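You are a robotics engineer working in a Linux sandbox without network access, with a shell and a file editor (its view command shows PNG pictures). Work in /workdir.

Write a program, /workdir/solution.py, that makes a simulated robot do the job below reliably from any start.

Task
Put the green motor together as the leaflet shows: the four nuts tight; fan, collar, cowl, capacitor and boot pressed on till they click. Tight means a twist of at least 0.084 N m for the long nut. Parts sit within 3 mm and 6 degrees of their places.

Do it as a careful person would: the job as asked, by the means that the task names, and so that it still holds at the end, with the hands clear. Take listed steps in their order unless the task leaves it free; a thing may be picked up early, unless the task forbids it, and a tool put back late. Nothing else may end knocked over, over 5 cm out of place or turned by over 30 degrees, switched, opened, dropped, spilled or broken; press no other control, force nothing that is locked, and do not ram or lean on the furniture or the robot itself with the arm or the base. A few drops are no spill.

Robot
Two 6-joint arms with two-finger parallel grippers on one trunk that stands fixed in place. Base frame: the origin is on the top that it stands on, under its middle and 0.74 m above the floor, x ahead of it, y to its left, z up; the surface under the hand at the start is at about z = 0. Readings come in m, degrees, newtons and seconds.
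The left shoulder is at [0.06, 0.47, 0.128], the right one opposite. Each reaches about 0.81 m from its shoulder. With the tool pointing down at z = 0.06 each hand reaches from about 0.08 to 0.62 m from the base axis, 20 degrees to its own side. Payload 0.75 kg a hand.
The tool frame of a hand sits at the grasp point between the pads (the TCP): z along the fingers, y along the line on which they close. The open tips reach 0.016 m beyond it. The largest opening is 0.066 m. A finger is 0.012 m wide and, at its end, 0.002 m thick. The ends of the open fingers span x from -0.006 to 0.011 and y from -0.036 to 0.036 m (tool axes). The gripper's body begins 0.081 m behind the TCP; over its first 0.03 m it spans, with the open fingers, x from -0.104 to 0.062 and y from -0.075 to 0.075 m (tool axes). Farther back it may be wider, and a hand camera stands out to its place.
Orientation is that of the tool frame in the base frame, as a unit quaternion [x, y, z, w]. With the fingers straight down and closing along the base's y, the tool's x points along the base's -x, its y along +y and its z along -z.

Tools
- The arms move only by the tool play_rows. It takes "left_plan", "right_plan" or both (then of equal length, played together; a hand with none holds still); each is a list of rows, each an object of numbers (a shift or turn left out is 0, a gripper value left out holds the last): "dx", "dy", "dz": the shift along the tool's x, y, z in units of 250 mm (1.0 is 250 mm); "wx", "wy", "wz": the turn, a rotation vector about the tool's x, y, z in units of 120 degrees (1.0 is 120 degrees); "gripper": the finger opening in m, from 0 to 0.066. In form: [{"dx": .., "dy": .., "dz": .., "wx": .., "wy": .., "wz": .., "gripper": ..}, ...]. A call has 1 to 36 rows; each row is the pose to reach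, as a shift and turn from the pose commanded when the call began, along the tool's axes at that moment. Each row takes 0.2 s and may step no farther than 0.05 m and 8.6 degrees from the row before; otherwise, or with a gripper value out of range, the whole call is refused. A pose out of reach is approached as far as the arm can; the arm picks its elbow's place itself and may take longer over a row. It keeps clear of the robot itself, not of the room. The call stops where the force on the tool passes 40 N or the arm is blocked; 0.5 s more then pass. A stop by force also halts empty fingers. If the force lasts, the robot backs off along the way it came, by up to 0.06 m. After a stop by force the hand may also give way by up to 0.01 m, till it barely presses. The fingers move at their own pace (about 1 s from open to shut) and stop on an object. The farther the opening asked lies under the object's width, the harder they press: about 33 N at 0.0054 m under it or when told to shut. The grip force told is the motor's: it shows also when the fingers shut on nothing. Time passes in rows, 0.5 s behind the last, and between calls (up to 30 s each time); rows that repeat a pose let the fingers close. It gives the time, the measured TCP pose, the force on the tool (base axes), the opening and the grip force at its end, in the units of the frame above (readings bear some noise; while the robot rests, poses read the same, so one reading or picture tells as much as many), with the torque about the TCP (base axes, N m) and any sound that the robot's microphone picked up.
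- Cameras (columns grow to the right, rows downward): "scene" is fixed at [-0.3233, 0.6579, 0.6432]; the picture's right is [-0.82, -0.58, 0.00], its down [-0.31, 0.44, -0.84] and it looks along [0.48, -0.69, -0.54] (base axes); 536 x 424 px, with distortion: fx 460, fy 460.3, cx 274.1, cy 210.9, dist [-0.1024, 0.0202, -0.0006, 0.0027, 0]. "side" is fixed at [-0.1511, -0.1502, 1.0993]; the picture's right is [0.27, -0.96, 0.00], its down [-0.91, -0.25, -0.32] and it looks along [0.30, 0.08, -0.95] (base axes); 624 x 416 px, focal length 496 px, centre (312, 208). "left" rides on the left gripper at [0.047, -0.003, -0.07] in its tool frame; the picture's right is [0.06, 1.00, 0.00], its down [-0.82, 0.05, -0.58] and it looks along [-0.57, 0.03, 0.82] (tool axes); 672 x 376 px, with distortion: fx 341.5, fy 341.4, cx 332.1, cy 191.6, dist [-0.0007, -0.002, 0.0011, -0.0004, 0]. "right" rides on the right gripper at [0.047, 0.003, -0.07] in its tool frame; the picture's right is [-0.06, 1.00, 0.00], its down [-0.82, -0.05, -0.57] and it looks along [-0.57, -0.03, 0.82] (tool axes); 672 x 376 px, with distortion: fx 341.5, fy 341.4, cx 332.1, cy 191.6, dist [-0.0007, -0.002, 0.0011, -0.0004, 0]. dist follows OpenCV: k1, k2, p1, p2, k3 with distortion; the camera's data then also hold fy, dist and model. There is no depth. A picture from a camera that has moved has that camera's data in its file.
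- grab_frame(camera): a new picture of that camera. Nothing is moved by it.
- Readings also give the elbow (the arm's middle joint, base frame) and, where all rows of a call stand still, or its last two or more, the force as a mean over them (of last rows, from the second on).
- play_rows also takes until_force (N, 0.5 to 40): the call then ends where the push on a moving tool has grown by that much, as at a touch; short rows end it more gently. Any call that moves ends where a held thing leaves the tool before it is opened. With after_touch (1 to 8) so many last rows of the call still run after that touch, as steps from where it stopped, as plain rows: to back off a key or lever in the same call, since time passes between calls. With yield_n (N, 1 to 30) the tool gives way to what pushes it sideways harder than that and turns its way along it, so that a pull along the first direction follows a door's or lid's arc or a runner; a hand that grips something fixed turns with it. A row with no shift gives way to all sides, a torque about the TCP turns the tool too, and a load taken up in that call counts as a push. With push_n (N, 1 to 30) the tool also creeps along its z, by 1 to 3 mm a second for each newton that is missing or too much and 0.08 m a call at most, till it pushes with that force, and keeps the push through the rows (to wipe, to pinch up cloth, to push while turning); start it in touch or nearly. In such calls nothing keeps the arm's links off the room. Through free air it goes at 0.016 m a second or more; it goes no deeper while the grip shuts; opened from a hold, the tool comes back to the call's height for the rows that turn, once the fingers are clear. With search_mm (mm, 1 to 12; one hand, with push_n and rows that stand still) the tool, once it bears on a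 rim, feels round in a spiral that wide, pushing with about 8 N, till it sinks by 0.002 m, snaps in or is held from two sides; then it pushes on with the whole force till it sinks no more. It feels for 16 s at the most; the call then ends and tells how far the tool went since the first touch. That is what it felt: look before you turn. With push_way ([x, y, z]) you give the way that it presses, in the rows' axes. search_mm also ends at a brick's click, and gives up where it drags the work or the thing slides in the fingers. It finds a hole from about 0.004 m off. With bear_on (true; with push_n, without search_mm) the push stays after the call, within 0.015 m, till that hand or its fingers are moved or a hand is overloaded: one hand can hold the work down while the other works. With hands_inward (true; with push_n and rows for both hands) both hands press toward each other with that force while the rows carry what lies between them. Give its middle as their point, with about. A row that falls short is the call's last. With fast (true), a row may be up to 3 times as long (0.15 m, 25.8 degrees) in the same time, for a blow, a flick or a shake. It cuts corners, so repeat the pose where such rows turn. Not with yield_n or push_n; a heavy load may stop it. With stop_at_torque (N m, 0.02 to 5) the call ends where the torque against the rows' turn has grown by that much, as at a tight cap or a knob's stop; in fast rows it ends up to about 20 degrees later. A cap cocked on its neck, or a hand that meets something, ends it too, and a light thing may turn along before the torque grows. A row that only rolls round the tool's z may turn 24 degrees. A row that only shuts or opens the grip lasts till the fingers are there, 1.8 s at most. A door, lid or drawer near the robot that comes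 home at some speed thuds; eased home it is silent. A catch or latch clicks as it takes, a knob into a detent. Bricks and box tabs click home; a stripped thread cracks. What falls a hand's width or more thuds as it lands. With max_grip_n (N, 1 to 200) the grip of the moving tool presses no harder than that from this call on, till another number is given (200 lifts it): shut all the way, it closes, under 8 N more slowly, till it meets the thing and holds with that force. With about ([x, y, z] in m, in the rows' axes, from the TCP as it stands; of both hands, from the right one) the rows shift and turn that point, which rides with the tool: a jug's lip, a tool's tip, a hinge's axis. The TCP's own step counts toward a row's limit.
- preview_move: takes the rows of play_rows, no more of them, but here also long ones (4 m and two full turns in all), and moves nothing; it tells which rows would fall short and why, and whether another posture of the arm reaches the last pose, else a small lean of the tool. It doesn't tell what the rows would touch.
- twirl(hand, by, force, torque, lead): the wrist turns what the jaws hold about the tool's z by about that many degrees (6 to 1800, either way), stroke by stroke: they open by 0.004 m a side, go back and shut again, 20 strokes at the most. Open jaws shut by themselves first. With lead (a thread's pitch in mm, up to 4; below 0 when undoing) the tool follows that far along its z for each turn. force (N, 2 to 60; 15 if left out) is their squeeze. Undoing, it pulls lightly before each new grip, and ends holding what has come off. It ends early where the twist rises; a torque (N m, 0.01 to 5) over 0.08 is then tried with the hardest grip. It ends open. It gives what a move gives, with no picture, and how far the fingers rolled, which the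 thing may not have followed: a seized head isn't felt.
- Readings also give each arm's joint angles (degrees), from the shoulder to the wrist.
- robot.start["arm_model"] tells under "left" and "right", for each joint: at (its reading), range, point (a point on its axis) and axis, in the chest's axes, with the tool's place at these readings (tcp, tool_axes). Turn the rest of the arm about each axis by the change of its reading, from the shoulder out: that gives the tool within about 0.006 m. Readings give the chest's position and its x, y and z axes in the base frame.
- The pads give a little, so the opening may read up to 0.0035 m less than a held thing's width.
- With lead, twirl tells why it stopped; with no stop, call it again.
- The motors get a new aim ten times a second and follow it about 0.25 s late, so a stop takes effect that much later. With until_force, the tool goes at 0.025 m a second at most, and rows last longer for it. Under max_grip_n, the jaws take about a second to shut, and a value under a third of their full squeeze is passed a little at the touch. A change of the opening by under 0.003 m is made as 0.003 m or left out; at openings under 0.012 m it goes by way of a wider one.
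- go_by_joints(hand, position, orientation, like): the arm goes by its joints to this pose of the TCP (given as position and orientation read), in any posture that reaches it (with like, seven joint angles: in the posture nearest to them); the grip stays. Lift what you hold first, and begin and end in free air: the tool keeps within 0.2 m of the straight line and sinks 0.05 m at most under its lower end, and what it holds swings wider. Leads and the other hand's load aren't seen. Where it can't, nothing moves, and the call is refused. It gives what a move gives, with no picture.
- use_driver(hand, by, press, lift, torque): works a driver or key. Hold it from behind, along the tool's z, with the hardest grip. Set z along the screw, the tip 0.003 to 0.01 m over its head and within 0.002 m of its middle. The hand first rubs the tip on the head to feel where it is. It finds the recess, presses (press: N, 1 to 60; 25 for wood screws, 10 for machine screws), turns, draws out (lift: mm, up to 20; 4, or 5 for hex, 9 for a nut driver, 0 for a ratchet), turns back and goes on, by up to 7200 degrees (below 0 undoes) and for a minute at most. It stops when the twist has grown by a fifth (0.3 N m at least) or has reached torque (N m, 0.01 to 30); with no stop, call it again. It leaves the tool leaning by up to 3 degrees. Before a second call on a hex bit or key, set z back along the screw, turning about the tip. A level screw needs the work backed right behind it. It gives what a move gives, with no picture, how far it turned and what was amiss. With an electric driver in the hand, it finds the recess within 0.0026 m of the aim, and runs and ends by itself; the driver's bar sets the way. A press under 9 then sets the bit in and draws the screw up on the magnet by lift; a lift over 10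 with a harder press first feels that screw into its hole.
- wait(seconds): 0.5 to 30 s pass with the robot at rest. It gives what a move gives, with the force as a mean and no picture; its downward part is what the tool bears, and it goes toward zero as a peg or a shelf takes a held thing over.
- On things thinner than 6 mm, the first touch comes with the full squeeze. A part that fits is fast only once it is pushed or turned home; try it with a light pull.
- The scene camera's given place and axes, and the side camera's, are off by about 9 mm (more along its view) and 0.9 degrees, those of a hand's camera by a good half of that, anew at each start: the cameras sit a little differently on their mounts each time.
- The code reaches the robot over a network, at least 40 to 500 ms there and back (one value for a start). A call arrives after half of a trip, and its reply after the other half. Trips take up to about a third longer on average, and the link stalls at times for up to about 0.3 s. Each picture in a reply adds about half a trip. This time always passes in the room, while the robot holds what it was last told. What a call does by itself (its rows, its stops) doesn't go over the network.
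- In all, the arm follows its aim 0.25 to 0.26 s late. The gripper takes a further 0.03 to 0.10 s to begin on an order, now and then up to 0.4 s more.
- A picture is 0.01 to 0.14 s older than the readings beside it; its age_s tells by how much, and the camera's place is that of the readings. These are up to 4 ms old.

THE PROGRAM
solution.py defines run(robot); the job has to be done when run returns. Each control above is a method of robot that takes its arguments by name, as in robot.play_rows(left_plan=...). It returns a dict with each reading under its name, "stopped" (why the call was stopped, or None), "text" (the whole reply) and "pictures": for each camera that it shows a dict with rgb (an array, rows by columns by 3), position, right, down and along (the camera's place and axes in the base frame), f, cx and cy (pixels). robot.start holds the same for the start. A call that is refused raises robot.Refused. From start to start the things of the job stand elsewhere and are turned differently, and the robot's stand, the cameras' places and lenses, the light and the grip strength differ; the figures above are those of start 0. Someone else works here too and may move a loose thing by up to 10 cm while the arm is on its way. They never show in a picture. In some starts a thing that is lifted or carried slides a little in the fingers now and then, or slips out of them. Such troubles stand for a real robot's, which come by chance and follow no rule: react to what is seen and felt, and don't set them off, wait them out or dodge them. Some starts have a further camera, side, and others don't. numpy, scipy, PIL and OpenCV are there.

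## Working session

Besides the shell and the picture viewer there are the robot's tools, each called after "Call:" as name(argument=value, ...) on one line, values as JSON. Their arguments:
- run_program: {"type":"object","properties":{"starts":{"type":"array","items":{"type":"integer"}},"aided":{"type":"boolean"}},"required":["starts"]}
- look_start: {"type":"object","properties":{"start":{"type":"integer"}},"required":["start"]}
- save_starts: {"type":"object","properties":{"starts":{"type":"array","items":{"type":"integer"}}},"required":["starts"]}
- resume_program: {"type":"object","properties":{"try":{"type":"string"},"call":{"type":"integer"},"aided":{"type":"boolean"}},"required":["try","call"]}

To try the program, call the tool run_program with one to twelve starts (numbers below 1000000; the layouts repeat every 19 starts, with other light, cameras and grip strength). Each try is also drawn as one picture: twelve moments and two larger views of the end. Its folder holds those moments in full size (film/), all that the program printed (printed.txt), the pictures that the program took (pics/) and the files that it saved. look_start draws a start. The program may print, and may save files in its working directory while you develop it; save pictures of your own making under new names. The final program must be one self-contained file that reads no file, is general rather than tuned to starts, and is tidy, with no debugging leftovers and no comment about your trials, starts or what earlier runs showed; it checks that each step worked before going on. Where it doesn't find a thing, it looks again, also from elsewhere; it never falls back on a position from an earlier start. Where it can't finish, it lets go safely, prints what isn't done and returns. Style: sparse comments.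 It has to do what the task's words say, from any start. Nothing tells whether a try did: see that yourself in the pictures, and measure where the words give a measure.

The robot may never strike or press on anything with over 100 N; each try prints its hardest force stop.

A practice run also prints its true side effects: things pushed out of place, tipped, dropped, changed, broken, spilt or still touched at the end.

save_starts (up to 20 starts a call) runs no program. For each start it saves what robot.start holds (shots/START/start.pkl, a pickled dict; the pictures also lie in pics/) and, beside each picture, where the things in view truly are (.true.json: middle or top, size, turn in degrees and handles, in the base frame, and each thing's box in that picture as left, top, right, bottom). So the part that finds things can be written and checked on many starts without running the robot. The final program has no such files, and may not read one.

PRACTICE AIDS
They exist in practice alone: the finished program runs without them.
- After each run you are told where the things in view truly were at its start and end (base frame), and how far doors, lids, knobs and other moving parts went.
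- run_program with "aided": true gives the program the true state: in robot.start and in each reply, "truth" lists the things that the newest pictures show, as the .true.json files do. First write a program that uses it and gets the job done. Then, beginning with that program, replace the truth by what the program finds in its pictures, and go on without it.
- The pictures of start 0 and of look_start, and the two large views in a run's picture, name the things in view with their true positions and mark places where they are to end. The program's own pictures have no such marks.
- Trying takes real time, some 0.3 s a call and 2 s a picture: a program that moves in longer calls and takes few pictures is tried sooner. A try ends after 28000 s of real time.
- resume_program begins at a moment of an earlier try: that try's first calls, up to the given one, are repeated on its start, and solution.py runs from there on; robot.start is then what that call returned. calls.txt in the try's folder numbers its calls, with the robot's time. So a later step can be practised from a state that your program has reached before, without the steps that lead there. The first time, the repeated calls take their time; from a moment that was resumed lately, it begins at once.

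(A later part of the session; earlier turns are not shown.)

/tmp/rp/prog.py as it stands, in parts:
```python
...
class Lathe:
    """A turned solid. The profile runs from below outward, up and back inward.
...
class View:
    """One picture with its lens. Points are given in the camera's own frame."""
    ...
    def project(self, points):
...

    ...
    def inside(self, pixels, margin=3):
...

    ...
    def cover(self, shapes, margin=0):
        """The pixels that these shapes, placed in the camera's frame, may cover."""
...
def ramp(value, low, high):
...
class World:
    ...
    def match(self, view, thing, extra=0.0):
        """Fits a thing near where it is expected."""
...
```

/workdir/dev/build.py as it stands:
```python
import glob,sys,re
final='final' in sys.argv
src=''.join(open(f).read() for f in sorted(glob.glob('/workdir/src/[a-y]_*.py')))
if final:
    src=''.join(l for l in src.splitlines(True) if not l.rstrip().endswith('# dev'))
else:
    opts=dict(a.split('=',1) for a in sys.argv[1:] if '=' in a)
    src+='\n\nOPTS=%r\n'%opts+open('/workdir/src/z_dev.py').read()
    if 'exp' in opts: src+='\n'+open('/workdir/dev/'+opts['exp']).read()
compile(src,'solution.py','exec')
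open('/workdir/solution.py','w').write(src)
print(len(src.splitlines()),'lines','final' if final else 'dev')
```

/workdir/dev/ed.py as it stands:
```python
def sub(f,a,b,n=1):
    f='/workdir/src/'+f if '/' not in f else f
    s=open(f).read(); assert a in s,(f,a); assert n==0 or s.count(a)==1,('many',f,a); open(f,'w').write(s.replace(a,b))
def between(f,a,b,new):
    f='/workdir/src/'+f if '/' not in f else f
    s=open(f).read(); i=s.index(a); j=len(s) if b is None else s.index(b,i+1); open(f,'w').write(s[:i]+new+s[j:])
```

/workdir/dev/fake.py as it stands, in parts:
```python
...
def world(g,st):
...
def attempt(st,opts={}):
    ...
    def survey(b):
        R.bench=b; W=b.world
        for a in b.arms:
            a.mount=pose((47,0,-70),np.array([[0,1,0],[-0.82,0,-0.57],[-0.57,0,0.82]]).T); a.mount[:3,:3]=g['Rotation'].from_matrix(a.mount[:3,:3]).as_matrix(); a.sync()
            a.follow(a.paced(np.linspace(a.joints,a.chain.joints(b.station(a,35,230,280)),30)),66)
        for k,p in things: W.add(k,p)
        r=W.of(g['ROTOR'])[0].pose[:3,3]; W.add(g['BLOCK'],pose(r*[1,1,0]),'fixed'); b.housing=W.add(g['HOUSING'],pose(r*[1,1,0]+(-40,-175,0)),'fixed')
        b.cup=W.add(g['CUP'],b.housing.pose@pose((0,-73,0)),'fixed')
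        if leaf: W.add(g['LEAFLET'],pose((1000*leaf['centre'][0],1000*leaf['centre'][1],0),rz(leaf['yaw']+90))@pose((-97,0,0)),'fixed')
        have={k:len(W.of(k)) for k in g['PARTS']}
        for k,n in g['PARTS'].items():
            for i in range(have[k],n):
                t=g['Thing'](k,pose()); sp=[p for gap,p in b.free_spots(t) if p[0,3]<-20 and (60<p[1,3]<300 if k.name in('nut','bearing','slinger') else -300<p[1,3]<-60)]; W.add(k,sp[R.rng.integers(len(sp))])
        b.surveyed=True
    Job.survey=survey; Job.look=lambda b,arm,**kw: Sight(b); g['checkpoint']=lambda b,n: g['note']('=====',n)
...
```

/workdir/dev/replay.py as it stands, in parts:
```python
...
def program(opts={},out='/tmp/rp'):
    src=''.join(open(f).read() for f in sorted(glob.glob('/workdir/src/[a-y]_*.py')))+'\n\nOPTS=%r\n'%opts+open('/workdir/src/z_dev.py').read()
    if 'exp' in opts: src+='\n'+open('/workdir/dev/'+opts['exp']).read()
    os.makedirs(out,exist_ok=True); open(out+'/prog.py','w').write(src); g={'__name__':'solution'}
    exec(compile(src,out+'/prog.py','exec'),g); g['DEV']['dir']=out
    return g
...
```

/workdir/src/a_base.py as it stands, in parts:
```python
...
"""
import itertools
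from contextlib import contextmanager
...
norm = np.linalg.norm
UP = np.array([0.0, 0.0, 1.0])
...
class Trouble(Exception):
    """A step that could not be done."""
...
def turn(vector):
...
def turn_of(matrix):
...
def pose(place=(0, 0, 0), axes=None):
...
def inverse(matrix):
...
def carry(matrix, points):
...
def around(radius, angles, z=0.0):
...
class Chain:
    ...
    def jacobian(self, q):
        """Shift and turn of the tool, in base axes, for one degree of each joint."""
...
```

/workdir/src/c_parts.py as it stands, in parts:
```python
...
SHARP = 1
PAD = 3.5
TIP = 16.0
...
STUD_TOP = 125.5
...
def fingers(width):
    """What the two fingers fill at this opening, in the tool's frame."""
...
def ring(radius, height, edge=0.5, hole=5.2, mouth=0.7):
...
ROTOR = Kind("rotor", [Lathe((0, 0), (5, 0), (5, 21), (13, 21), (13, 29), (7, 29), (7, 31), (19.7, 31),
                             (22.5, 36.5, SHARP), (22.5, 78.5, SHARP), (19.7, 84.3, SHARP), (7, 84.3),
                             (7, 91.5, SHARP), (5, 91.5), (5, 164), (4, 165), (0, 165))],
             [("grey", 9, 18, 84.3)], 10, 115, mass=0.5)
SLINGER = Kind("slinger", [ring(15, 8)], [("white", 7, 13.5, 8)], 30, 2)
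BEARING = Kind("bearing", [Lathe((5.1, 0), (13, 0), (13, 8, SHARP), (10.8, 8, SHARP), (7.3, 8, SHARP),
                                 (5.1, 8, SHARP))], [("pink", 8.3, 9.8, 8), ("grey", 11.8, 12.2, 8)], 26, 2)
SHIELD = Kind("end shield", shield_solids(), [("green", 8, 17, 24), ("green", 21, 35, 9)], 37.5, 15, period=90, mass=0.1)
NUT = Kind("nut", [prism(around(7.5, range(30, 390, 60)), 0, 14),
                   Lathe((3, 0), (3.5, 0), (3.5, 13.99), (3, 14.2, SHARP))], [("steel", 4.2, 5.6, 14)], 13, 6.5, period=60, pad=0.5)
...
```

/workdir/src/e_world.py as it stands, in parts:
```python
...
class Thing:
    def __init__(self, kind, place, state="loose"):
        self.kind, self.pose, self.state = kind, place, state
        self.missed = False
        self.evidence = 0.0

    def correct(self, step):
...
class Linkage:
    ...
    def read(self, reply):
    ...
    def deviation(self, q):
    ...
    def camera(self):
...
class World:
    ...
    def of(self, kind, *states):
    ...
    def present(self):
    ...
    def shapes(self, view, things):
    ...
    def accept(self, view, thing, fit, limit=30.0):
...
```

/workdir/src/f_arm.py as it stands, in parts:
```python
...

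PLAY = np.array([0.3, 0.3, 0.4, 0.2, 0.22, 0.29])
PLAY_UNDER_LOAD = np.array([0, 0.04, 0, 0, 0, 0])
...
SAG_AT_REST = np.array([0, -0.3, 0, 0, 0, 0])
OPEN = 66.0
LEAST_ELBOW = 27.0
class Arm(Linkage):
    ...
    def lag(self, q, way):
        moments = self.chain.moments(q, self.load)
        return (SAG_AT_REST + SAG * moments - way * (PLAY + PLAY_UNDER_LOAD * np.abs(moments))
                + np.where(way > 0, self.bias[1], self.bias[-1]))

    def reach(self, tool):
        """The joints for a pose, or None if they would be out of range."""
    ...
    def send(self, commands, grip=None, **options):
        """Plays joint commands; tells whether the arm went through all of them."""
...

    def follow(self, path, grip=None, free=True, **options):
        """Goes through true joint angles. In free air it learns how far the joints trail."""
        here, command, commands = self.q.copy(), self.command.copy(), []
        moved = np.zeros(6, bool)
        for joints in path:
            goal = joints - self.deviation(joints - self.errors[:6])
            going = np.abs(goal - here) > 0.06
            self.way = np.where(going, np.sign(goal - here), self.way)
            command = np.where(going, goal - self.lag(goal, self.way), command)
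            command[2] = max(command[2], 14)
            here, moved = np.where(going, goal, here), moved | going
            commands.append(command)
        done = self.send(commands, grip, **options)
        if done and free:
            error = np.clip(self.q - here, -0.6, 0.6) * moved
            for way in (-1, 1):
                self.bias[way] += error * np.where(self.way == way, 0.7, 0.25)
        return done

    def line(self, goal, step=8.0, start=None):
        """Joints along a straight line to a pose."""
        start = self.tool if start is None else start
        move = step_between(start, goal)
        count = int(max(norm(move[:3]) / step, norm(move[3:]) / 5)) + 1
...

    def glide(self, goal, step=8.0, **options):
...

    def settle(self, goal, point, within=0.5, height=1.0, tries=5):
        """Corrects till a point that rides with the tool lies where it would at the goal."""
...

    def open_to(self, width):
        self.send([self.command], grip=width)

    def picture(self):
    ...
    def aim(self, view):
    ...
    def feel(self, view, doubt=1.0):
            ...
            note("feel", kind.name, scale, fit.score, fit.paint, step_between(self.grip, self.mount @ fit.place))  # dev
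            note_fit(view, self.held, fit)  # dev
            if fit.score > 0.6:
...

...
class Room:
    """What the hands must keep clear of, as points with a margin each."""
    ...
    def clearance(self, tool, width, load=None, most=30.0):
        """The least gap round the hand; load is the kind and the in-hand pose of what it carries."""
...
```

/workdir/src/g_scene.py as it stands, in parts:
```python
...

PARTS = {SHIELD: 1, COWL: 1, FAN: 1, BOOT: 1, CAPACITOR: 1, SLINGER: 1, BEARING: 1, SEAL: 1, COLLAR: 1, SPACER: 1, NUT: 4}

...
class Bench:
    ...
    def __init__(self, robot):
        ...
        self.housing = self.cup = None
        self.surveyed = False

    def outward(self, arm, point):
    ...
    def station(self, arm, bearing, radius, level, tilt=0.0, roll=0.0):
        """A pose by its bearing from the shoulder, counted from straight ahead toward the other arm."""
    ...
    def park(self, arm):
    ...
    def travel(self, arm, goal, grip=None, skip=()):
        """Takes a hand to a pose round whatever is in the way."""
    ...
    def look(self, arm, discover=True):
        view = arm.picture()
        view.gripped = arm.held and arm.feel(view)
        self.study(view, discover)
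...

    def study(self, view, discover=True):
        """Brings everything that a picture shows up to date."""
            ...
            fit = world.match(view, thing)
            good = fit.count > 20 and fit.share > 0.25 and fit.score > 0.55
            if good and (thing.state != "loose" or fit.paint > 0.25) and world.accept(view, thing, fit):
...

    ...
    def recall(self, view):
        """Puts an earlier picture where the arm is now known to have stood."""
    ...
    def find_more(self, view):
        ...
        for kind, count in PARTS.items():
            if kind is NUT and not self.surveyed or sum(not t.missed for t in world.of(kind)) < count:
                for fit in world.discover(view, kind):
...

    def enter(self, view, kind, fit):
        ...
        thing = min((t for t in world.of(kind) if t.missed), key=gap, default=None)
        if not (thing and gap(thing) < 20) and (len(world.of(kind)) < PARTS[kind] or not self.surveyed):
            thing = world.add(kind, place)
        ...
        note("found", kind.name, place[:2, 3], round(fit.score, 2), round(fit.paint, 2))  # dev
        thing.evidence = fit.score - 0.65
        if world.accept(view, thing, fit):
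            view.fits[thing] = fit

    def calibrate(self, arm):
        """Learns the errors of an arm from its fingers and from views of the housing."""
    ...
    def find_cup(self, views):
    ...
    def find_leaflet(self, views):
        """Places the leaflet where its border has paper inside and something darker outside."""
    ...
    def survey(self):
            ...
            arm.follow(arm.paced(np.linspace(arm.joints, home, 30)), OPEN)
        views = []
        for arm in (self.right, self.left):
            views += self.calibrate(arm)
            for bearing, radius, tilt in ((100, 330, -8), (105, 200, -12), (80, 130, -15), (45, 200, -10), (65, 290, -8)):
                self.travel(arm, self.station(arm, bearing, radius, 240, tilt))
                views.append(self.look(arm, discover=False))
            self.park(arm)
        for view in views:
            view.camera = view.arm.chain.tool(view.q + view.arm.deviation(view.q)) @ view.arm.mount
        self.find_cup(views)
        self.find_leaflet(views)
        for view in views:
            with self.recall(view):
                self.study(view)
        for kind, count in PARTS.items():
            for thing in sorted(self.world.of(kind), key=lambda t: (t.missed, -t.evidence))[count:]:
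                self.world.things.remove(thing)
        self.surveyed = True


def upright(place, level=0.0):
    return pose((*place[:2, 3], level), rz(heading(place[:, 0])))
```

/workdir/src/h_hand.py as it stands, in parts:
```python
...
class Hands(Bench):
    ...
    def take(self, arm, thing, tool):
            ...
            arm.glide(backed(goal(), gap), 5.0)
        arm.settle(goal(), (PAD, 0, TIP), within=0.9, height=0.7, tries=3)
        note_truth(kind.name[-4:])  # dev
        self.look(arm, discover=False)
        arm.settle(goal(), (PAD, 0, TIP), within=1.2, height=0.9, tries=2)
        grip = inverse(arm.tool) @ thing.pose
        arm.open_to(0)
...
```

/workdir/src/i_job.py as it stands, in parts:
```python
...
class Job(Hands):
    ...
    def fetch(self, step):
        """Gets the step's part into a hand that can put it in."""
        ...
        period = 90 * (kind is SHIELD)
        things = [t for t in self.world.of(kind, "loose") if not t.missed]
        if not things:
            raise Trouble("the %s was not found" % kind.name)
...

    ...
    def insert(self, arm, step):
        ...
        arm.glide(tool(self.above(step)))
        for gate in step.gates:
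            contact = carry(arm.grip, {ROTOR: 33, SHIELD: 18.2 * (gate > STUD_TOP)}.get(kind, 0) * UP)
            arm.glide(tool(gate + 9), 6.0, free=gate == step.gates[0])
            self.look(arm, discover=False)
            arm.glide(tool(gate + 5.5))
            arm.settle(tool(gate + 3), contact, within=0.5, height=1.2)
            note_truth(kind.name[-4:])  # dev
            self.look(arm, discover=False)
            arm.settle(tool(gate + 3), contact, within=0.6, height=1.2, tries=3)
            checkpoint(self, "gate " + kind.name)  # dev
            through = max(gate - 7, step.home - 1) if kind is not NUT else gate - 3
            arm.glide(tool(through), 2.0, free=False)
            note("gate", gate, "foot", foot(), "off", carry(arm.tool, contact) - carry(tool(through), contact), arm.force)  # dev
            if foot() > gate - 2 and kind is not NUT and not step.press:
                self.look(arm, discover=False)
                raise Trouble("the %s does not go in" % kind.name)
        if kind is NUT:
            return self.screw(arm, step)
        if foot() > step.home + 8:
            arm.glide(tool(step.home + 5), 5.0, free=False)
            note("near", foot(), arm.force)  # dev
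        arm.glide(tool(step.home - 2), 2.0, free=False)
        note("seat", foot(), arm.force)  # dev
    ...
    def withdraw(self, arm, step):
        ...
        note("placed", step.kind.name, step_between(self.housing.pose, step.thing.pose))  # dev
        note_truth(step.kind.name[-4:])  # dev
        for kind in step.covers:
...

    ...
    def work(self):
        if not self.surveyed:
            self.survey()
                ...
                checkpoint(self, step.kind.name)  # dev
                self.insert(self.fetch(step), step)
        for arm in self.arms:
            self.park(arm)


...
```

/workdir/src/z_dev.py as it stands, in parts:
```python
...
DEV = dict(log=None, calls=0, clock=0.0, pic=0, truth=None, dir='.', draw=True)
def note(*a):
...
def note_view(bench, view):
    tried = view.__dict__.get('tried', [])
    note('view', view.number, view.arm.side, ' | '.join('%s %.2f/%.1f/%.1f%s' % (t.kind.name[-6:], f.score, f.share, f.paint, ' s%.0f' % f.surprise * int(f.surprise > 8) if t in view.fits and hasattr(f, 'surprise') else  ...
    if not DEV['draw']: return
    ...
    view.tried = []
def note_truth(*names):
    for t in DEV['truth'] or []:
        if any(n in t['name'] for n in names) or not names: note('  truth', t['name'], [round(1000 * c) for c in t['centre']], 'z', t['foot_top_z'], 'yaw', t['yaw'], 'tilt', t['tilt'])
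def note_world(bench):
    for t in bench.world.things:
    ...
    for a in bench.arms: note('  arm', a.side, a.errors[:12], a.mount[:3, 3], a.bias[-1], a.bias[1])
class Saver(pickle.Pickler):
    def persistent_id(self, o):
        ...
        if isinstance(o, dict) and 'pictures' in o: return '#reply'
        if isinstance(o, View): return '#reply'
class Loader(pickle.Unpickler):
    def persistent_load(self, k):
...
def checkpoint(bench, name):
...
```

View /workdir/v/a.png

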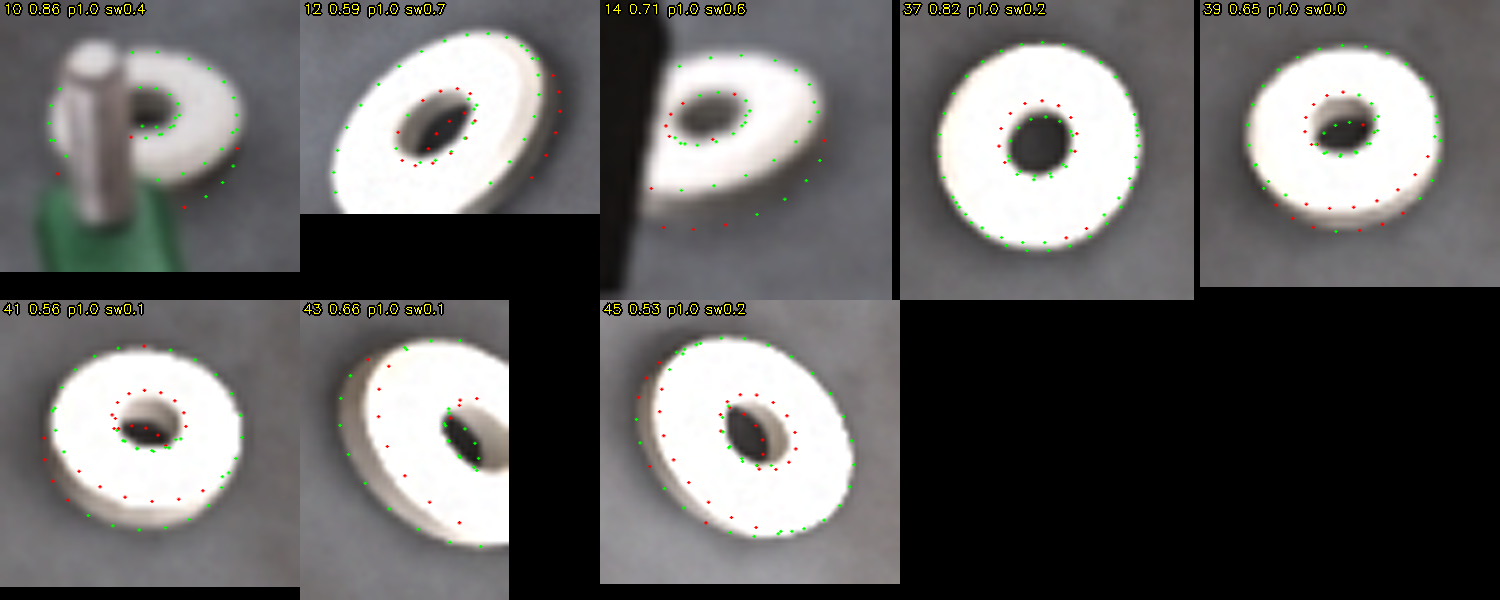

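```bash
cd /workdir; python - <<'E'
exec(open('/workdir/dev/ed.py').read())
sub('c_parts.py','''[ring(15, 8)], [("white", 7, 13.5, 8)]''','''[Lathe((5.2, 0), (15, 0), (15, 6, SHARP), (13.2, 8), (5.2, 8, SHARP))], [("white", 8.3, 12, 8)]''')
sub('c_parts.py','mass=0.5)','mass=0.8)')
sub('e_world.py','''        self.evidence = 0.0
''','')
sub('f_arm.py','[0.3, 0.3, 0.4, 0.2, 0.22, 0.29]','[0.27, 0.3, 0.5, 0.2, 0.22, 0.27]')
between('f_arm.py','    def follow(self','    def line(self','''    def follow(self, path, grip=None, free=True, **options):
        """Goes through true joint angles. In free air it learns how far the joints trail."""
        here, commands, moved = self.q.copy(), [], np.zeros(6, bool)
        command = here - self.lag(here, np.zeros(6)) if free else self.command
        for joints in path:
            goal = joints - self.deviation(joints - self.errors[:6])
            going = np.abs(goal - here) > 0.04
            self.way = np.where(going, np.sign(goal - here), self.way)
            command = np.where(going, goal - self.lag(goal, self.way), command)
            command[2] = max(command[2], 14)
            here, moved = np.where(going, goal, here), moved | going
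            commands.append(command)
        done = self.send(commands, grip, **options)
        if done and free:
            error = np.clip(self.q - here, -0.6, 0.6) * moved
            for way in (-1, 1):
                self.bias[way] += error * np.where(self.way == way, 0.35, 0.1)
        return done

''')
sub('f_arm.py','''                + np.where(way > 0, self.bias[1], self.bias[-1]))''','''                + (1 + way) / 2 * self.bias[1] + (1 - way) / 2 * self.bias[-1])''')
between('f_arm.py','    def settle(self','    def open_to','''    def point_slopes(self, point):
        """Shift of a point that rides with the tool, and the tool's turn, for one degree of each joint."""
        slopes = self.chain.jacobian(self.joints)
        slopes[:3] += np.radians(np.cross(slopes[3:].T, self.tool[:3, :3] @ point)).T
        return slopes

    def settle(self, goal, point, within, gap=0.0, tries=8):
        """Corrects till a point that rides with the tool lies at its goal, or where a plunge of gap leads there.

        Each joint that moves stops a little at random, so as few are used as will do.
        within holds the tolerances across, upward, in lean and in turn.
        """
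        for attempt in range(tries + 1):
            slopes, tool = self.point_slopes(point), self.tool
            miss = np.r_[carry(goal, point) - carry(tool, point), turn_of(goal[:3, :3] @ tool[:3, :3].T)]
            weigh = np.eye(6)
            if gap:
                weigh[[0, 1, 3, 4], 2] = -slopes[[0, 1, 3, 4], 1] / slopes[2, 1]
                miss += gap * slopes[:, 1] / slopes[2, 1]
            note("settle", attempt, weigh @ miss)  # dev
            weigh /= np.repeat(within, (2, 1, 2, 1))[:, None]
            slopes, miss = weigh @ slopes, weigh @ miss
            if max(norm(miss[:2]), abs(miss[2]), norm(miss[3:5]), abs(miss[5])) < 1:
                return True
            options = []
            for use in map(np.array, list(itertools.product((0, 1), repeat=6))[1:]):
                change = np.linalg.solve((slopes * use).T @ (slopes * use) + 0.05 * np.eye(6), use * (slopes.T @ miss))
                options.append((((SCATTER * slopes * use) ** 2).sum() + ((slopes @ change - miss) ** 2).sum(), tuple(change)))
            if attempt < tries:
                self.follow([self.joints + min(options)[1]])
        return False

    def plunge(self, point, depth):
        """Lowers a point by the shoulder alone, which keeps its aim."""
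        self.command = self.q - self.lag(self.q, np.zeros(6))
        change = np.eye(6)[1] * depth / -self.point_slopes(point)[2, 1]
        return self.follow([self.joints + change * share for share in np.linspace(0, 1, int(depth / 2) + 2)[1:]], free=False)

    def wiggle(self, radius):
        """Circles the hand by its wrist while the rest of the arm keeps pressing."""
        middle = self.command.copy()
        swing = [np.r_[0, 0, 0, around(radius, angle)[:2], 0] for angle in range(0, 420, 30)]
        return self.send([middle + step for step in swing] + [middle])

''')
sub('f_arm.py','OPEN = 66.0','SCATTER = 0.1\nOPEN = 66.0')
# scene
between('g_scene.py','            good = fit.count','            note_fit','''            good = fit.count > 20 and (fit.share > 0.25 or fit.count > 50) and fit.score > 0.55
            if good and (thing.state != "loose" or fit.paint > 0.25) and world.accept(view, thing, fit):
                view.fits[thing], thing.missed = fit, False
            elif thing.state == "loose" and fit.share > 0.8 and size > 13:
                thing.missed = True
''')
sub('g_scene.py','if kind is NUT and not self.surveyed or sum(','if sum(')
sub('g_scene.py',' and (len(world.of(kind)) < PARTS[kind] or not self.surveyed):',' and len(world.of(kind)) < PARTS[kind]:')
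sub('g_scene.py','''        thing.evidence = fit.score - 0.65
''','')
sub('g_scene.py','SLINGER: 1, BEARING: 1,','BEARING: 1, SLINGER: 1,')
sub('g_scene.py','''        self.surveyed = False
''','''        self.lens = {}
''')
between('g_scene.py','        views = []\n        for arm in (self.right','def upright','''        views = []
        for arm in (self.right, self.left):
            views += self.calibrate(arm)
            self.park(arm)
        for view in views:
            view.camera = view.arm.chain.tool(view.q + view.arm.deviation(view.q)) @ view.arm.mount
        self.find_cup(views)
        self.find_leaflet(views)
        for view in views:
            with self.recall(view):
                self.study(view)
        self.seek([ROTOR, *PARTS], views)

    def lacking(self, kind):
        return sum(not t.missed for t in self.world.of(kind)) < PARTS.get(kind, 1)

    def coverage(self, view, spots):
        """How well a picture would show a small thing at each of these spots."""
        seen = carry(inverse(view.camera), spots)
        pixels = view.project(seen)
        shown = view.inside(pixels, 20) & (seen[:, 2] > 50)
        mask = view.cover(view.screens + self.world.shapes(view, [t for t in self.world.present() if t.kind.height > 20]), 12)
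        shown[shown] = ~mask[tuple(pixels[shown].astype(int).T[::-1])]
        return shown * ramp(norm(seen, axis=1), 460, 300) * ramp((view.camera[2, 3]) / norm(seen, axis=1), 0.55, 0.8)

    def seek(self, kinds, views=(), most=16):
        """Looks at what has been seen least of the bench till all things of these kinds are found."""
        spots = np.mgrid[-110:390:12.0, -420:421:12.0, 8:9].reshape(3, -1).T
        unseen = np.where(cKDTree(Room.FIXED).query(spots)[0] > 15, 1.0, 0.0)
        for view in views:
            unseen *= 1 - 0.85 * self.coverage(view, spots)
        for _ in range(most):
            wanted = [kind for kind in kinds if self.lacking(kind)]
            if not wanted:
                return True
            likely = np.ones(len(spots))
            for thing in self.world.things:
                if thing.kind in wanted and thing.missed:
                    likely += 20 * np.exp(-(norm(spots - thing.pose[:3, 3], axis=1) / 110) ** 4)
            options, room = [], Room(self.world)
            for arm in [arm for arm in self.arms if not arm.held]:
                view = copy.copy(self.lens[arm.side])
                view.screens = [(fingers(OPEN), inverse(arm.mount))]
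                for bearing, radius, roll in itertools.product(range(25, 120, 15), range(140, 540, 65), (-60, 0, 60)):
                    tool = self.station(arm, bearing, radius, 215, -10, roll)
                    if arm.reach(tool) is not None and room.clearance(tool, OPEN) > 22:
                        view.camera = tool @ arm.mount
                        gain = (likely * unseen * self.coverage(view, spots)).sum()
                        options.append((gain / (1 + norm((tool - arm.tool)[:3, 3]) / 900), arm, tool))
            _, arm, tool = max(options, key=lambda option: option[0])
            note("seek", [k.name for k in wanted], arm.side, tool[:3, 3], _)  # dev
            self.travel(arm, tool, OPEN)
            unseen *= 1 - 0.85 * self.coverage(self.look(arm), spots)
        return False


''')
sub('g_scene.py','''            view = arm.picture()
            if not mounted:''','''            view = self.lens[arm.side] = arm.picture()
            if not mounted:''')
sub('a_base.py','import itertools','import copy\nimport itertools')
# hands
sub('h_hand.py','''        arm.settle(goal(), (PAD, 0, TIP), within=0.9, height=0.7, tries=3)
        note_truth(kind.name[-4:])  # dev
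        self.look(arm, discover=False)
        arm.settle(goal(), (PAD, 0, TIP), within=1.2, height=0.9, tries=2)
''','''        within = (1.0 if kind is NUT else 1.4, 0.9 if kind.height < 20 else 2.0, 1.5, 3.0)
        arm.settle(goal(), (PAD, 0, TIP), within)
        self.look(arm, discover=False)
        arm.settle(goal(), (PAD, 0, TIP), 1.2 * np.array(within))
''')
# job
between('i_job.py','        for gate in step.gates:','        if kind is NUT:','''        for gate in step.gates:
            contact = carry(arm.grip, {ROTOR: 33, SHIELD: 18.2 * (gate > STUD_TOP)}.get(kind, 0) * UP)
            first = gate == step.gates[0]
            within = (0.5 if first and kind is not ROTOR else 0.9, 1.6, 1.2, 0.4 if kind is SHIELD else 5.0)
            arm.glide(tool(gate + 9), 6.0, free=first)
            self.look(arm, discover=False)
            arm.glide(tool(gate + 4.5), 2.5, free=first)
            arm.settle(tool(gate), contact, within, 4.0)
            self.look(arm, discover=False)
            arm.settle(tool(gate), contact, 1.1 * np.array(within), 4.0)
            note_truth(kind)  # dev
            checkpoint(self, "gate " + kind.name)  # dev
            arm.plunge(contact, foot() - gate + 5)
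            note("gate", gate, "foot", foot(), "off", carry(arm.tool, contact) - carry(tool(foot()), contact), arm.force)  # dev
            for radius in (0.55, 0.85, 1.15):
                if foot() > gate - 2.5 and kind is not NUT:
                    arm.wiggle(radius)
                    note("wiggled", foot(), carry(arm.tool, contact) - carry(tool(foot()), contact), arm.force)  # dev
            if foot() > gate - 2 and kind is not NUT and not step.press:
                self.look(arm, discover=False)
                raise Trouble("the %s does not go in" % kind.name)
''')
sub('i_job.py','note_truth(kind.name[-4:])','note_truth(kind)',0)
sub('i_job.py','note_truth(step.kind.name[-4:])','note_truth(step.kind)',0)
sub('i_job.py','if not self.surveyed:','if not self.cup:')
sub('i_job.py','''        things = [t for t in self.world.of(kind, "loose") if not t.missed]
''','''        if all(t.missed for t in self.world.of(kind, "loose")):
            self.seek([kind])
        things = [t for t in self.world.of(kind, "loose") if not t.missed]
''')
sub('i_job.py','''                self.insert(self.fetch(step), step)
''','''                for attempt in range(3):
                    try:
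                        arm = self.fetch(step)
                        break
                    except Trouble as trouble:
                        note("TROUBLE", trouble)  # dev
                        if attempt == 2 or any(arm.held for arm in self.arms):
                            raise
                self.insert(arm, step)
''')
between('z_dev.py','def note_truth','def note_world','''NAMES = {'rotor': 'cleaned rotor', 'bearing': 'bearing', 'fan': 'cooling fan', 'capacitor': 'motor capacitor'}
def note_truth(kind):
    for t in DEV['truth'] or []:
        if NAMES.get(kind.name, kind.name) in t['name'] and (kind is not NUT or t['centre'][2] > 0.05): note('  truth', t['name'], [round(1000 * c) for c in t['centre']], 'z', t['foot_top_z'], 'yaw', t['yaw'], 'tilt', t['tilt'], {k: v for k, v in t.items() if k not in ('name', 'centre', 'size', 'yaw', 'tilt', 'foot_top_z', 'box')} or '')
''')
sub('z_dev.py',"        if isinstance(o, View): return '#reply'\n","")
sub('z_dev.py',"class Saver(",'''def _slim(self): return {k: v for k, v in self.__dict__.items() if k in ('rgb', 'size', 'focal', 'centre', 'lens')}
View.__getstate__ = _slim
class Saver(''')
sub('z_dev.py',"for t, f in tried if f.count > 20 and f.share > 0.25))","for t, f in tried if f.count > 20 and (f.share > 0.25 or f.count > 50) and t.state != 'held'))")
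sub('/workdir/dev/fake.py',"b.surveyed=True","b.lens={a.side:g['View'](R.start['pictures'][a.side]) for a in b.arms}")
E
cat > /tmp/t.py <<'E'
import sys; sys.path.insert(0,'/workdir/dev')
from fake import *
attempt(0,{'patch':'p1.py'})
E
cat > dev/p1.py <<'E'
Job=g['Job']; old=Job.survey; oldlook=Job.look
def survey(b):
    old(b); t=b.world.of(g['SLINGER'])[0]; t.missed=True; n=[0]
    def look(b,arm,**kw):
        v=g['copy'].copy(b.lens[arm.side]); arm.aim(v); n[0]+=1
        if n[0]==3: t.missed=False; Job.look=oldlook
        return v
    Job.look=look; b.seek([g['SLINGER']]); g['checkpoint'].__call__(b,'x'); pickle=g['pickle']
Job.survey=survey
E
python /tmp/t.py; grep -E "seek|settle|gate" /tmp/fake0/log.txt | head -24
```

```text
Traceback (most recent call last):
  File "/tmp/fake0/prog.py", line 1904, in run
    else: _run(robot)
          ~~~~^^^^^^^
  File "/tmp/fake0/prog.py", line 1824, in run
    Job(robot).work()
    ~~~~~~~~~~~~~~~^^
  File "/tmp/fake0/prog.py", line 1818, in work
    self.insert(arm, step)
    ~~~~~~~~~~~^^^^^^^^^^^
  File "/tmp/fake0/prog.py", line 1760, in insert
    raise Trouble("the %s does not go in" % kind.name)
solution.Trouble: the end shield does not go in

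0 calls 67 sim 133 cpu 14 roto:L10/0.6 slin:L20/4.5 bear:L20/6.0 end:L0/2.6
[4 6s] seek ['slinger'] left [ 83.53 200.93 215.  ] 2664.96
[5 10s] seek ['slinger'] left [  1.83 139.99 215.  ] 947.77
[6 14s] seek ['slinger'] left [  1.83 139.99 215.  ] 348.83
[10 29s] settle 0 [ 0.26 -0.02 -0.73  0.07  0.   -0.02]
[10 29s] settle 0 [ 0.26 -0.02 -0.73  0.07  0.   -0.02]
[16 41s] settle 0 [ 0.16  1.27 -3.41 -0.32 -0.1   0.03]
[17 42s] settle 1 [ 0.14  0.17 -0.21 -0.24  0.02  0.62]
[17 42s] settle 0 [ 0.14  0.17 -0.21 -0.24  0.02  0.62]
[17 42s] ===== gate rotor
[18 43s] gate 66.0 foot 60.74 off [-0.18  0.42 -0.  ] [ 0.   0.2 -1.1]
[26 56s] settle 0 [ 0.44  0.49  0.2  -0.05  0.04  0.16]
[26 56s] settle 0 [ 0.44  0.49  0.2  -0.05  0.04  0.16]
[32 64s] settle 0 [-0.31  0.17  0.01 -0.48 -0.14 -0.09]
[32 64s] settle 0 [-0.31  0.17  0.01 -0.48 -0.14 -0.09]
[32 64s] ===== gate slinger
[33 66s] gate 179.0 foot 171.66 off [ 0.17 -0.1   0.  ] [ 0.   0.2 -1.1]
[41 80s] settle 0 [ 0.08  0.18  0.21 -0.06  0.03  0.09]
[41 80s] settle 0 [ 0.08  0.18  0.21 -0.06  0.03  0.09]
[47 91s] settle 0 [-0.02  0.56 -0.11 -0.5  -0.07  0.02]
[48 91s] settle 1 [ 0.09 -0.25  0.2  -0.68 -0.07  0.11]
[48 91s] settle 0 [ 0.09 -0.25  0.2  -0.68 -0.07  0.11]
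[48 91s] ===== gate bearing
[49 93s] gate 179.0 foot 173.97 off [-0.11 -0.19  0.  ] [ 0.   0.2 -1.1]
[57 110s] settle 0 [ 0.63 -0.82  0.81 -0.16 -0.18 -0.  ]
```

```bash
cd /workdir; python - <<'E'
exec(open('/workdir/dev/ed.py').read())
sub('i_job.py','''            for radius in (0.55, 0.85, 1.15):
                if foot() > gate - 2.5 and kind is not NUT:
                    arm.wiggle(radius)
''','''            for radius in (0, 0.55, 0.85, 1.15):
                if foot() > gate - 2.5 and kind is not NUT:
                    arm.wiggle(radius) if radius else arm.plunge(contact, 7)
''')
sub('g_scene.py','''if arm.reach(tool) is not None and room.clearance(tool, OPEN) > 22:''','''if arm.reach(tool) is not None and norm(tool - arm.tool) > 15 and room.clearance(tool, OPEN) > 22:''')
E
python dev/fake.py 0; python dev/build.py
```

```text
0 calls 271 sim 525 cpu 72 roto:L10/0.6 slin:L20/4.5 bear:L20/6.0 end:L0/2.6 nut:L0/3.4 nut:L0/4.8 nut:L0/7.1 RELAY nut:R0/3.3 dust:R30/6.7 spac:R10/4.1 fan:R20/2.7 coll:R20/7.2 cowl:R0/0.5 capa:R10/1.3 boot:R0/3.5
1908 lines dev
```

Call:
run_program(starts=[0,2], aided=true)

```text
start 0: the program ran to its end; ended at 796 s after 282 calls; force stops 0; side effects: none; picture: runs/010_start0/film.png
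truly, at the start (base frame, m): cleaned rotor middle [0.18, 0.155, 0.091], turned -90.0 degrees; white grease slinger middle [0.033, 0.115, 0.004], turned -114.0 degrees; sealed motor bearing middle [0.105, 0.096, 0.004], turned -101.0 degrees; green end shield middle [0.226, 0.321, 0.012], turned -85.0 degrees; black dust seal middle [-0.016, -0.101, 0.004], turned -105.0 degrees; brass spacer middle [-0.076, -0.132, 0.004], turned -65.0 degrees; long nut middle [0.143, 0.234, 0.007], turned -99.0 degrees; long nut middle [0.044, 0.288, 0.007], turned -93.0 degrees; long nut middle [-0.03, 0.096, 0.007], turned -67.0 degrees; long nut middle [0.091, 0.324, 0.007], turned -66.0 degrees; yellow cooling fan middle [0.087, -0.143, 0.011], turned -81.0 degrees; red fan collar middle [0.011, -0.345, 0.005], turned -126.0 degrees; black fan cowl middle [0.232, -0.315, 0.034], turned -112.0 degrees; white motor capacitor middle [0.208, -0.155, 0.028], turned -60.0 degrees; blue capacitor boot middle [0.083, -0.271, 0.008], turned -61.0 degrees; winding wire coil middle [0.5, -0.4, 0.009], turned -70.0 degrees
truly, at the end (base frame, m): cleaned rotor middle [0.14, -0.02, 0.097], turned -88.0 degrees; white grease slinger middle [0.139, -0.02, 0.11], turned -97.0 degrees; sealed motor bearing middle [0.14, -0.02, 0.118], turned -126.0 degrees; green end shield middle [0.14, -0.021, 0.118], turned -90.0 degrees; black dust seal middle [-0.016, -0.101, 0.004], turned -105.0 degrees; brass spacer middle [-0.076, -0.132, 0.004], turned -65.0 degrees; long nut middle [0.18, 0.02, 0.124], turned -43.0 degrees; long nut middle [0.1, -0.06, 0.126], turned -160.0 degrees; long nut middle [0.046, -0.031, 0.007], turned 76.0 degrees; long nut middle [0.091, 0.324, 0.007], turned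 -66.0 degrees; yellow cooling fan middle [0.087, -0.143, 0.011], turned -81.0 degrees; red fan collar middle [0.011, -0.345, 0.005], turned -126.0 degrees; black fan cowl middle [0.232, -0.315, 0.034], turned -112.0 degrees; white motor capacitor middle [0.208, -0.155, 0.028], turned -60.0 degrees; blue capacitor boot middle [0.083, -0.271, 0.008], turned -61.0 degrees; motor leaflet middle [0.401, 0.007, 0.133], turned -82.0 degrees
lf.fetch(step)
  File "solution.py", line 1706, in fetch
    self.relay(thing, self.stations(step), tilts)
    ~~~~~~~~~~^^^^^^^^^^^^^^^^^^^^^^^^^^^^^^^^^^^
  File "solution.py", line 1640, in relay
    self.take(best[1], thing, best[2])
    ~~~~~~~~~^^^^^^^^^^^^^^^^^^^^^^^^^
  File "solution.py", line 1573, in take
    self.travel(arm, backed(tool, HOVER), opening(kind))
    ~~~~~~~~~~~^^^^^^^^^^^^^^^^^^^^^^^^^^^^^^^^^^^^^^^^^
  File "solution.py", line 1284, in travel
    raise Trouble("the %s hand was stopped on its way" % arm.side)
<run_path>.Trouble: the right hand was stopped on its way

start 2: the program ran to its end; ended at 106 s after 57 calls; force stops 0; side effects: none; picture: runs/010_start2/film.png
truly, at the start (base frame, m): cleaned rotor middle [0.23, 0.155, 0.091], turned -90.0 degrees; white grease slinger middle [0.106, 0.034, 0.004], turned -86.0 degrees; sealed motor bearing middle [0.103, 0.094, 0.004], turned -84.0 degrees; green end shield middle [0.221, 0.268, 0.012], turned -81.0 degrees; black dust seal middle [0.177, -0.233, 0.004], turned -78.0 degrees; brass spacer middle [0.018, -0.136, 0.004], turned -104.0 degrees; long nut middle [0.034, 0.141, 0.007], turned -75.0 degrees; long nut middle [0.018, 0.251, 0.007], turned -108.0 degrees; long nut middle [0.091, 0.189, 0.007], turned -101.0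 degrees; long nut middle [0.172, 0.347, 0.007], turned -96.0 degrees; yellow cooling fan middle [0.149, -0.137, 0.011], turned -84.0 degrees; red fan collar middle [0.113, -0.282, 0.005], turned -97.0 degrees; black fan cowl middle [0.342, -0.289, 0.034], turned -79.0 degrees; white motor capacitor middle [0.227, -0.17, 0.028], turned -97.0 degrees; blue capacitor boot middle [0.199, -0.335, 0.008], turned -118.0 degrees; stripped grey stator middle [0.56, 0.44, 0.024], turned -70.0 degrees
truly, at the end (base frame, m): cleaned rotor middle [0.19, -0.02, 0.097], turned -106.0 degrees; white grease slinger middle [0.106, 0.034, 0.004], turned -86.0 degrees; sealed motor bearing middle [0.103, 0.094, 0.004], turned -84.0 degrees; green end shield middle [0.221, 0.268, 0.012], turned -81.0 degrees; black dust seal middle [0.177, -0.233, 0.004], turned -78.0 degrees; brass spacer middle [0.018, -0.136, 0.004], turned -104.0 degrees; long nut middle [0.034, 0.141, 0.007], turned -75.0 degrees; long nut middle [0.018, 0.251, 0.007], turned -108.0 degrees; long nut middle [0.091, 0.189, 0.007], turned -101.0 degrees; long nut middle [0.172, 0.347, 0.007], turned -96.0 degrees; yellow cooling fan middle [0.149, -0.137, 0.011], turned -84.0 degrees; red fan collar middle [0.113, -0.282, 0.005], turned -97.0 degrees; black fan cowl middle [0.342, -0.289, 0.034], turned -79.0 degrees; white motor capacitor middle [0.227, -0.17, 0.028], turned -97.0 degrees; blue capacitor boot middle [0.199, -0.335, 0.008], turned -118.0 degrees; motor leaflet middle [0.413, 0.052, 0.133], turned -85.0 degrees
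Traceback (most recent call last):
  File "solution.py", line 1904, in run
    else: _run(robot)
          ~~~~^^^^^^^
  File "solution.py", line 1824, in run
    Job(robot).work()
    ~~~~~~~~~~~~~~~^^
  File "solution.py", line 1812, in work
    arm = self.fetch(step)
  File "solution.py", line 1706, in fetch
    self.relay(thing, self.stations(step), tilts)
    ~~~~~~~~~~^^^^^^^^^^^^^^^^^^^^^^^^^^^^^^^^^^^
  File "solution.py", line 1638, in relay
    raise Trouble("the %s is out of reach" % thing.kind.name)
<run_path>.Trouble: the slinger is out of reach
```

```bash
cd /workdir; cat > dev/lg.sh <<'E'
#!/bin/bash
# lg.sh RUN FROM TO [exclude regex]
awk -v a=$2 -v b=$3 '{ if (match($0,/^\[[0-9]+/)) n=substr($0,2,RLENGTH-1)+0; if (n>=a && n<=b) print }' /workdir/runs/$1/log.txt | grep -vE "${4:-route|thing |arm }" | sed -E 's/^\[([0-9]+) [0-9]+s\]/\1/; s/ +/ /g; s/\[ /[/g; s/ \]/]/g; s/np.float64//g' | cut -c1-${5:-190}
E
chmod +x dev/lg.sh; grep "=====" runs/010_start0/log.txt | cut -c1-60 | tr '\n' ';'; echo; dev/lg.sh 010_start0 56 135 "route|view|settle [1-9]" 
```

```text
[28 59s] ===== rotor cpu 19 real 125;[44 83s] ===== gate rotor cpu 22 real 184;[53 93s] ===== slinger cpu 23 real 210;[80 126s] ===== gate slinger cpu 29 real 292;[88 136s] ===== bearing cpu 30 real 322;[104 163s] ===== gate bearing cpu 39 real 393;[112 173s] ===== end shield cpu 40 real 428;[133 202s] ===== gate end shield cpu 43 real 508;[148 216s] ===== gate end shield cpu 44 real 570;[156 225s] ===== nut cpu 45 real 606;[172 247s] ===== gate nut cpu 49 real 676;[173 249s] ===== screw cpu 49 real 682;[180 444s] ===== nut cpu 50 real 1266;[204 473s] ===== gate nut cpu 52 real 1335;[205 475s] ===== screw cpu 52 real 1339;[211 635s] ===== nut cpu 53 real 1783;[270 723s] ===== gate nut cpu 77 real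 2051;[271 725s] ===== screw cpu 77 real 2058;[276 750s] ===== nut cpu 77 real 2131;
58 settle 0 [0.5 0.03 -0.55 0.03 -0.03 0.05]
59 settle 0 [0.31 -0.4 -0.05 -0.06 -0.01 0.07]
60 closed slinger 28.4 33.7 [4.52 0.4 19.7]
62 feel slinger 1.0 0.61 1.0 [-0.13 0.02 -0.51 -0.94 0.58 0.23]
62 deliver 2.76 15 [79.38 17.21 88.53 3.67 55.77 -12.16]
64 feel slinger 1.0 0.63 1.0 [-0.07 -0.17 -0.14 -0.27 0.14 0.05]
67 feel slinger 1.0 0.64 1.0 [0. 0.03 -0.01 0.13 -0.05 -0.01]
68 settle 0 [-1. 1.15 -1. -0.62 -0. 0.06]
77 feel slinger 1.0 0.65 1.0 [0.01 0.01 0.02 -0.04 0.02 0.]
77 settle 0 [-0.48 -0.67 -0.73 -0.96 0.03 0.57]
80 truth white grease slinger [141, -18, 189] z [0.185, 0.194] yaw -100.0 tilt 2 
80 ===== gate slinger cpu 29 real 292
81 gate 179.0 foot 174.56 off [-0.47 -0.88 -0.55] [-0.7 2.4 -1.]
82 near 110.73 [0.3 -1.9 2.]
83 seat 105.38 [0. -0.3 6.7]
84 feel slinger 1.0 0.52 0.82 [-0.01 0.08 0.22 -0.24 0.03 -0.03]
84 feel slinger 4.0 0.51 0.82 [0.03 0.21 0.37 -0.28 -0. -0.19]
84 truth white grease slinger [140, -20, 110] z [0.106, 0.115] yaw -99.0 tilt 1 
88 placed slinger [0.57 0.11 105.73 -0.87 0.34 14.98]
88 truth white grease slinger [140, -20, 110] z [0.106, 0.114] yaw -99.0 tilt 0 
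88 ===== bearing cpu 30 real 322
88 plan bearing left 6.12 [106.57 93.68 -0.15] tilt 10.0 [86.34 12.44 117.47 -9.69 42.96 48.03]
93 settle 0 [0.96 -0.06 0.32 -0.23 -0.24 -0.02]
94 settle 0 [0.89 -0.26 0.46 -0.29 -0.22 0.03]
95 closed bearing 24.8 32.7 [3.11 0.44 18.55]
97 feel bearing 1.0 0.71 1.0 [0.62 -0.81 -0.38 -0.74 -0.65 0.01]
97 deliver 3.25 330 [80.95 23.25 76.15 -0.85 72.03 5.05]
99 feel bearing 1.0 0.69 1.0 [0.17 -0.34 -0.31 -0.44 -0.34 0.01]
102 feel bearing 1.0 0.63 1.0 [0.05 -0.11 -0.15 -0.14 -0. 0.03]
103 settle 0 [-0.08 -0.2 -0.73 -0.62 -0.3 -0.07]
104 feel bearing 1.0 0.67 1.0 [-0.02 0.02 0.02 0.01 0.04 0.01]
104 settle 0 [-0.02 -0.16 -0.71 -0.67 -0.31 -0.08]
104 truth sealed motor bearing [140, -18, 190] z [0.185, 0.194] yaw -132.0 tilt 2 
104 ===== gate bearing cpu 39 real 393
105 gate 179.0 foot 167.45 off [0.19 -0.84 -0.89] [0. 0.6 1.4]
106 near 113.17 [0.9 -4.9 1.6]
107 seat 112.75 [0.7 -3.5 5.3]
108 feel bearing 1.0 0.58 0.81 [0.06 -0.03 0.16 -0.75 -0.47 0.08]
108 feel bearing 4.0 0.56 0.81 [0.07 -0.05 0.19 -0.95 -0.58 0.94]
108 truth sealed motor bearing [140, -20, 118] z [0.114, 0.122] yaw -132.0 tilt 1 
112 placed bearing [0.42 0.22 113.83 0.02 0.12 -30.]
112 truth sealed motor bearing [140, -20, 118] z [0.114, 0.122] yaw -132.0 tilt 0 
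112 ===== end shield cpu 40 real 428
112 plan end shield left 2.87 [229.01 318.32 -0.01] tilt 0.0 [41.93 -9.4 142.01 -0. 47.39 -3.07]
117 settle 0 [-0.37 -0.18 0.21 0. 0.07 -0.18]
118 settle 0 [-0.45 -0.35 0.3 0.01 0.08 -0.19]
119 closed end shield 37.4 32.5 [3.59 -0.59 30.7]
121 feel end shield 1.0 0.78 1.0 [0.46 -0.44 1.15 -0.24 -0.24 0.07]
121 deliver 2.31 0 [80.49 30.54 63.51 0.11 86.11 30.78]
123 feel end shield 1.0 0.19 0.98 [0.38 -1.17 -0.64 -1.44 -1.25 -1.96]
123 feel end shield 4.0 0.37 1.0 [4.52 -5.15 -0.33 -11.72 -11.37 1.81]
126 feel end shield 1.0 0.21 1.0 [0.44 -1.3 -0.73 -1.79 -1.3 -1.89]
126 feel end shield 4.0 0.35 1.0 [3.46 -4.1 0.83 -12.13 -9.98 0.38]
127 settle 0 [-0.08 0.63 -0.14 -0.64 -0.05 0.06]
133 feel end shield 1.0 0.2 1.0 [0.54 -1.22 -0.94 -1.59 -1.52 -1.99]
133 feel end shield 4.0 0.38 1.0 [3.45 -4.12 0.79 -12.07 -9.82 0.38]
133 settle 0 [-0.19 0.33 0.72 -0.06 0.14 0.07]
133 truth green end shield [143, -23, 177] z [0.138, 0.215] yaw -89.0 tilt 24 
133 ===== gate end shield cpu 43 real 508
134 gate 160.8 foot 159.41 off [-0.48 -1.33 -0.91] [-0.2 0.6 1.2]
135 wiggled 156.09 [-0.36 -1.3 -0.91] [0.2 4.5 11.5]
```

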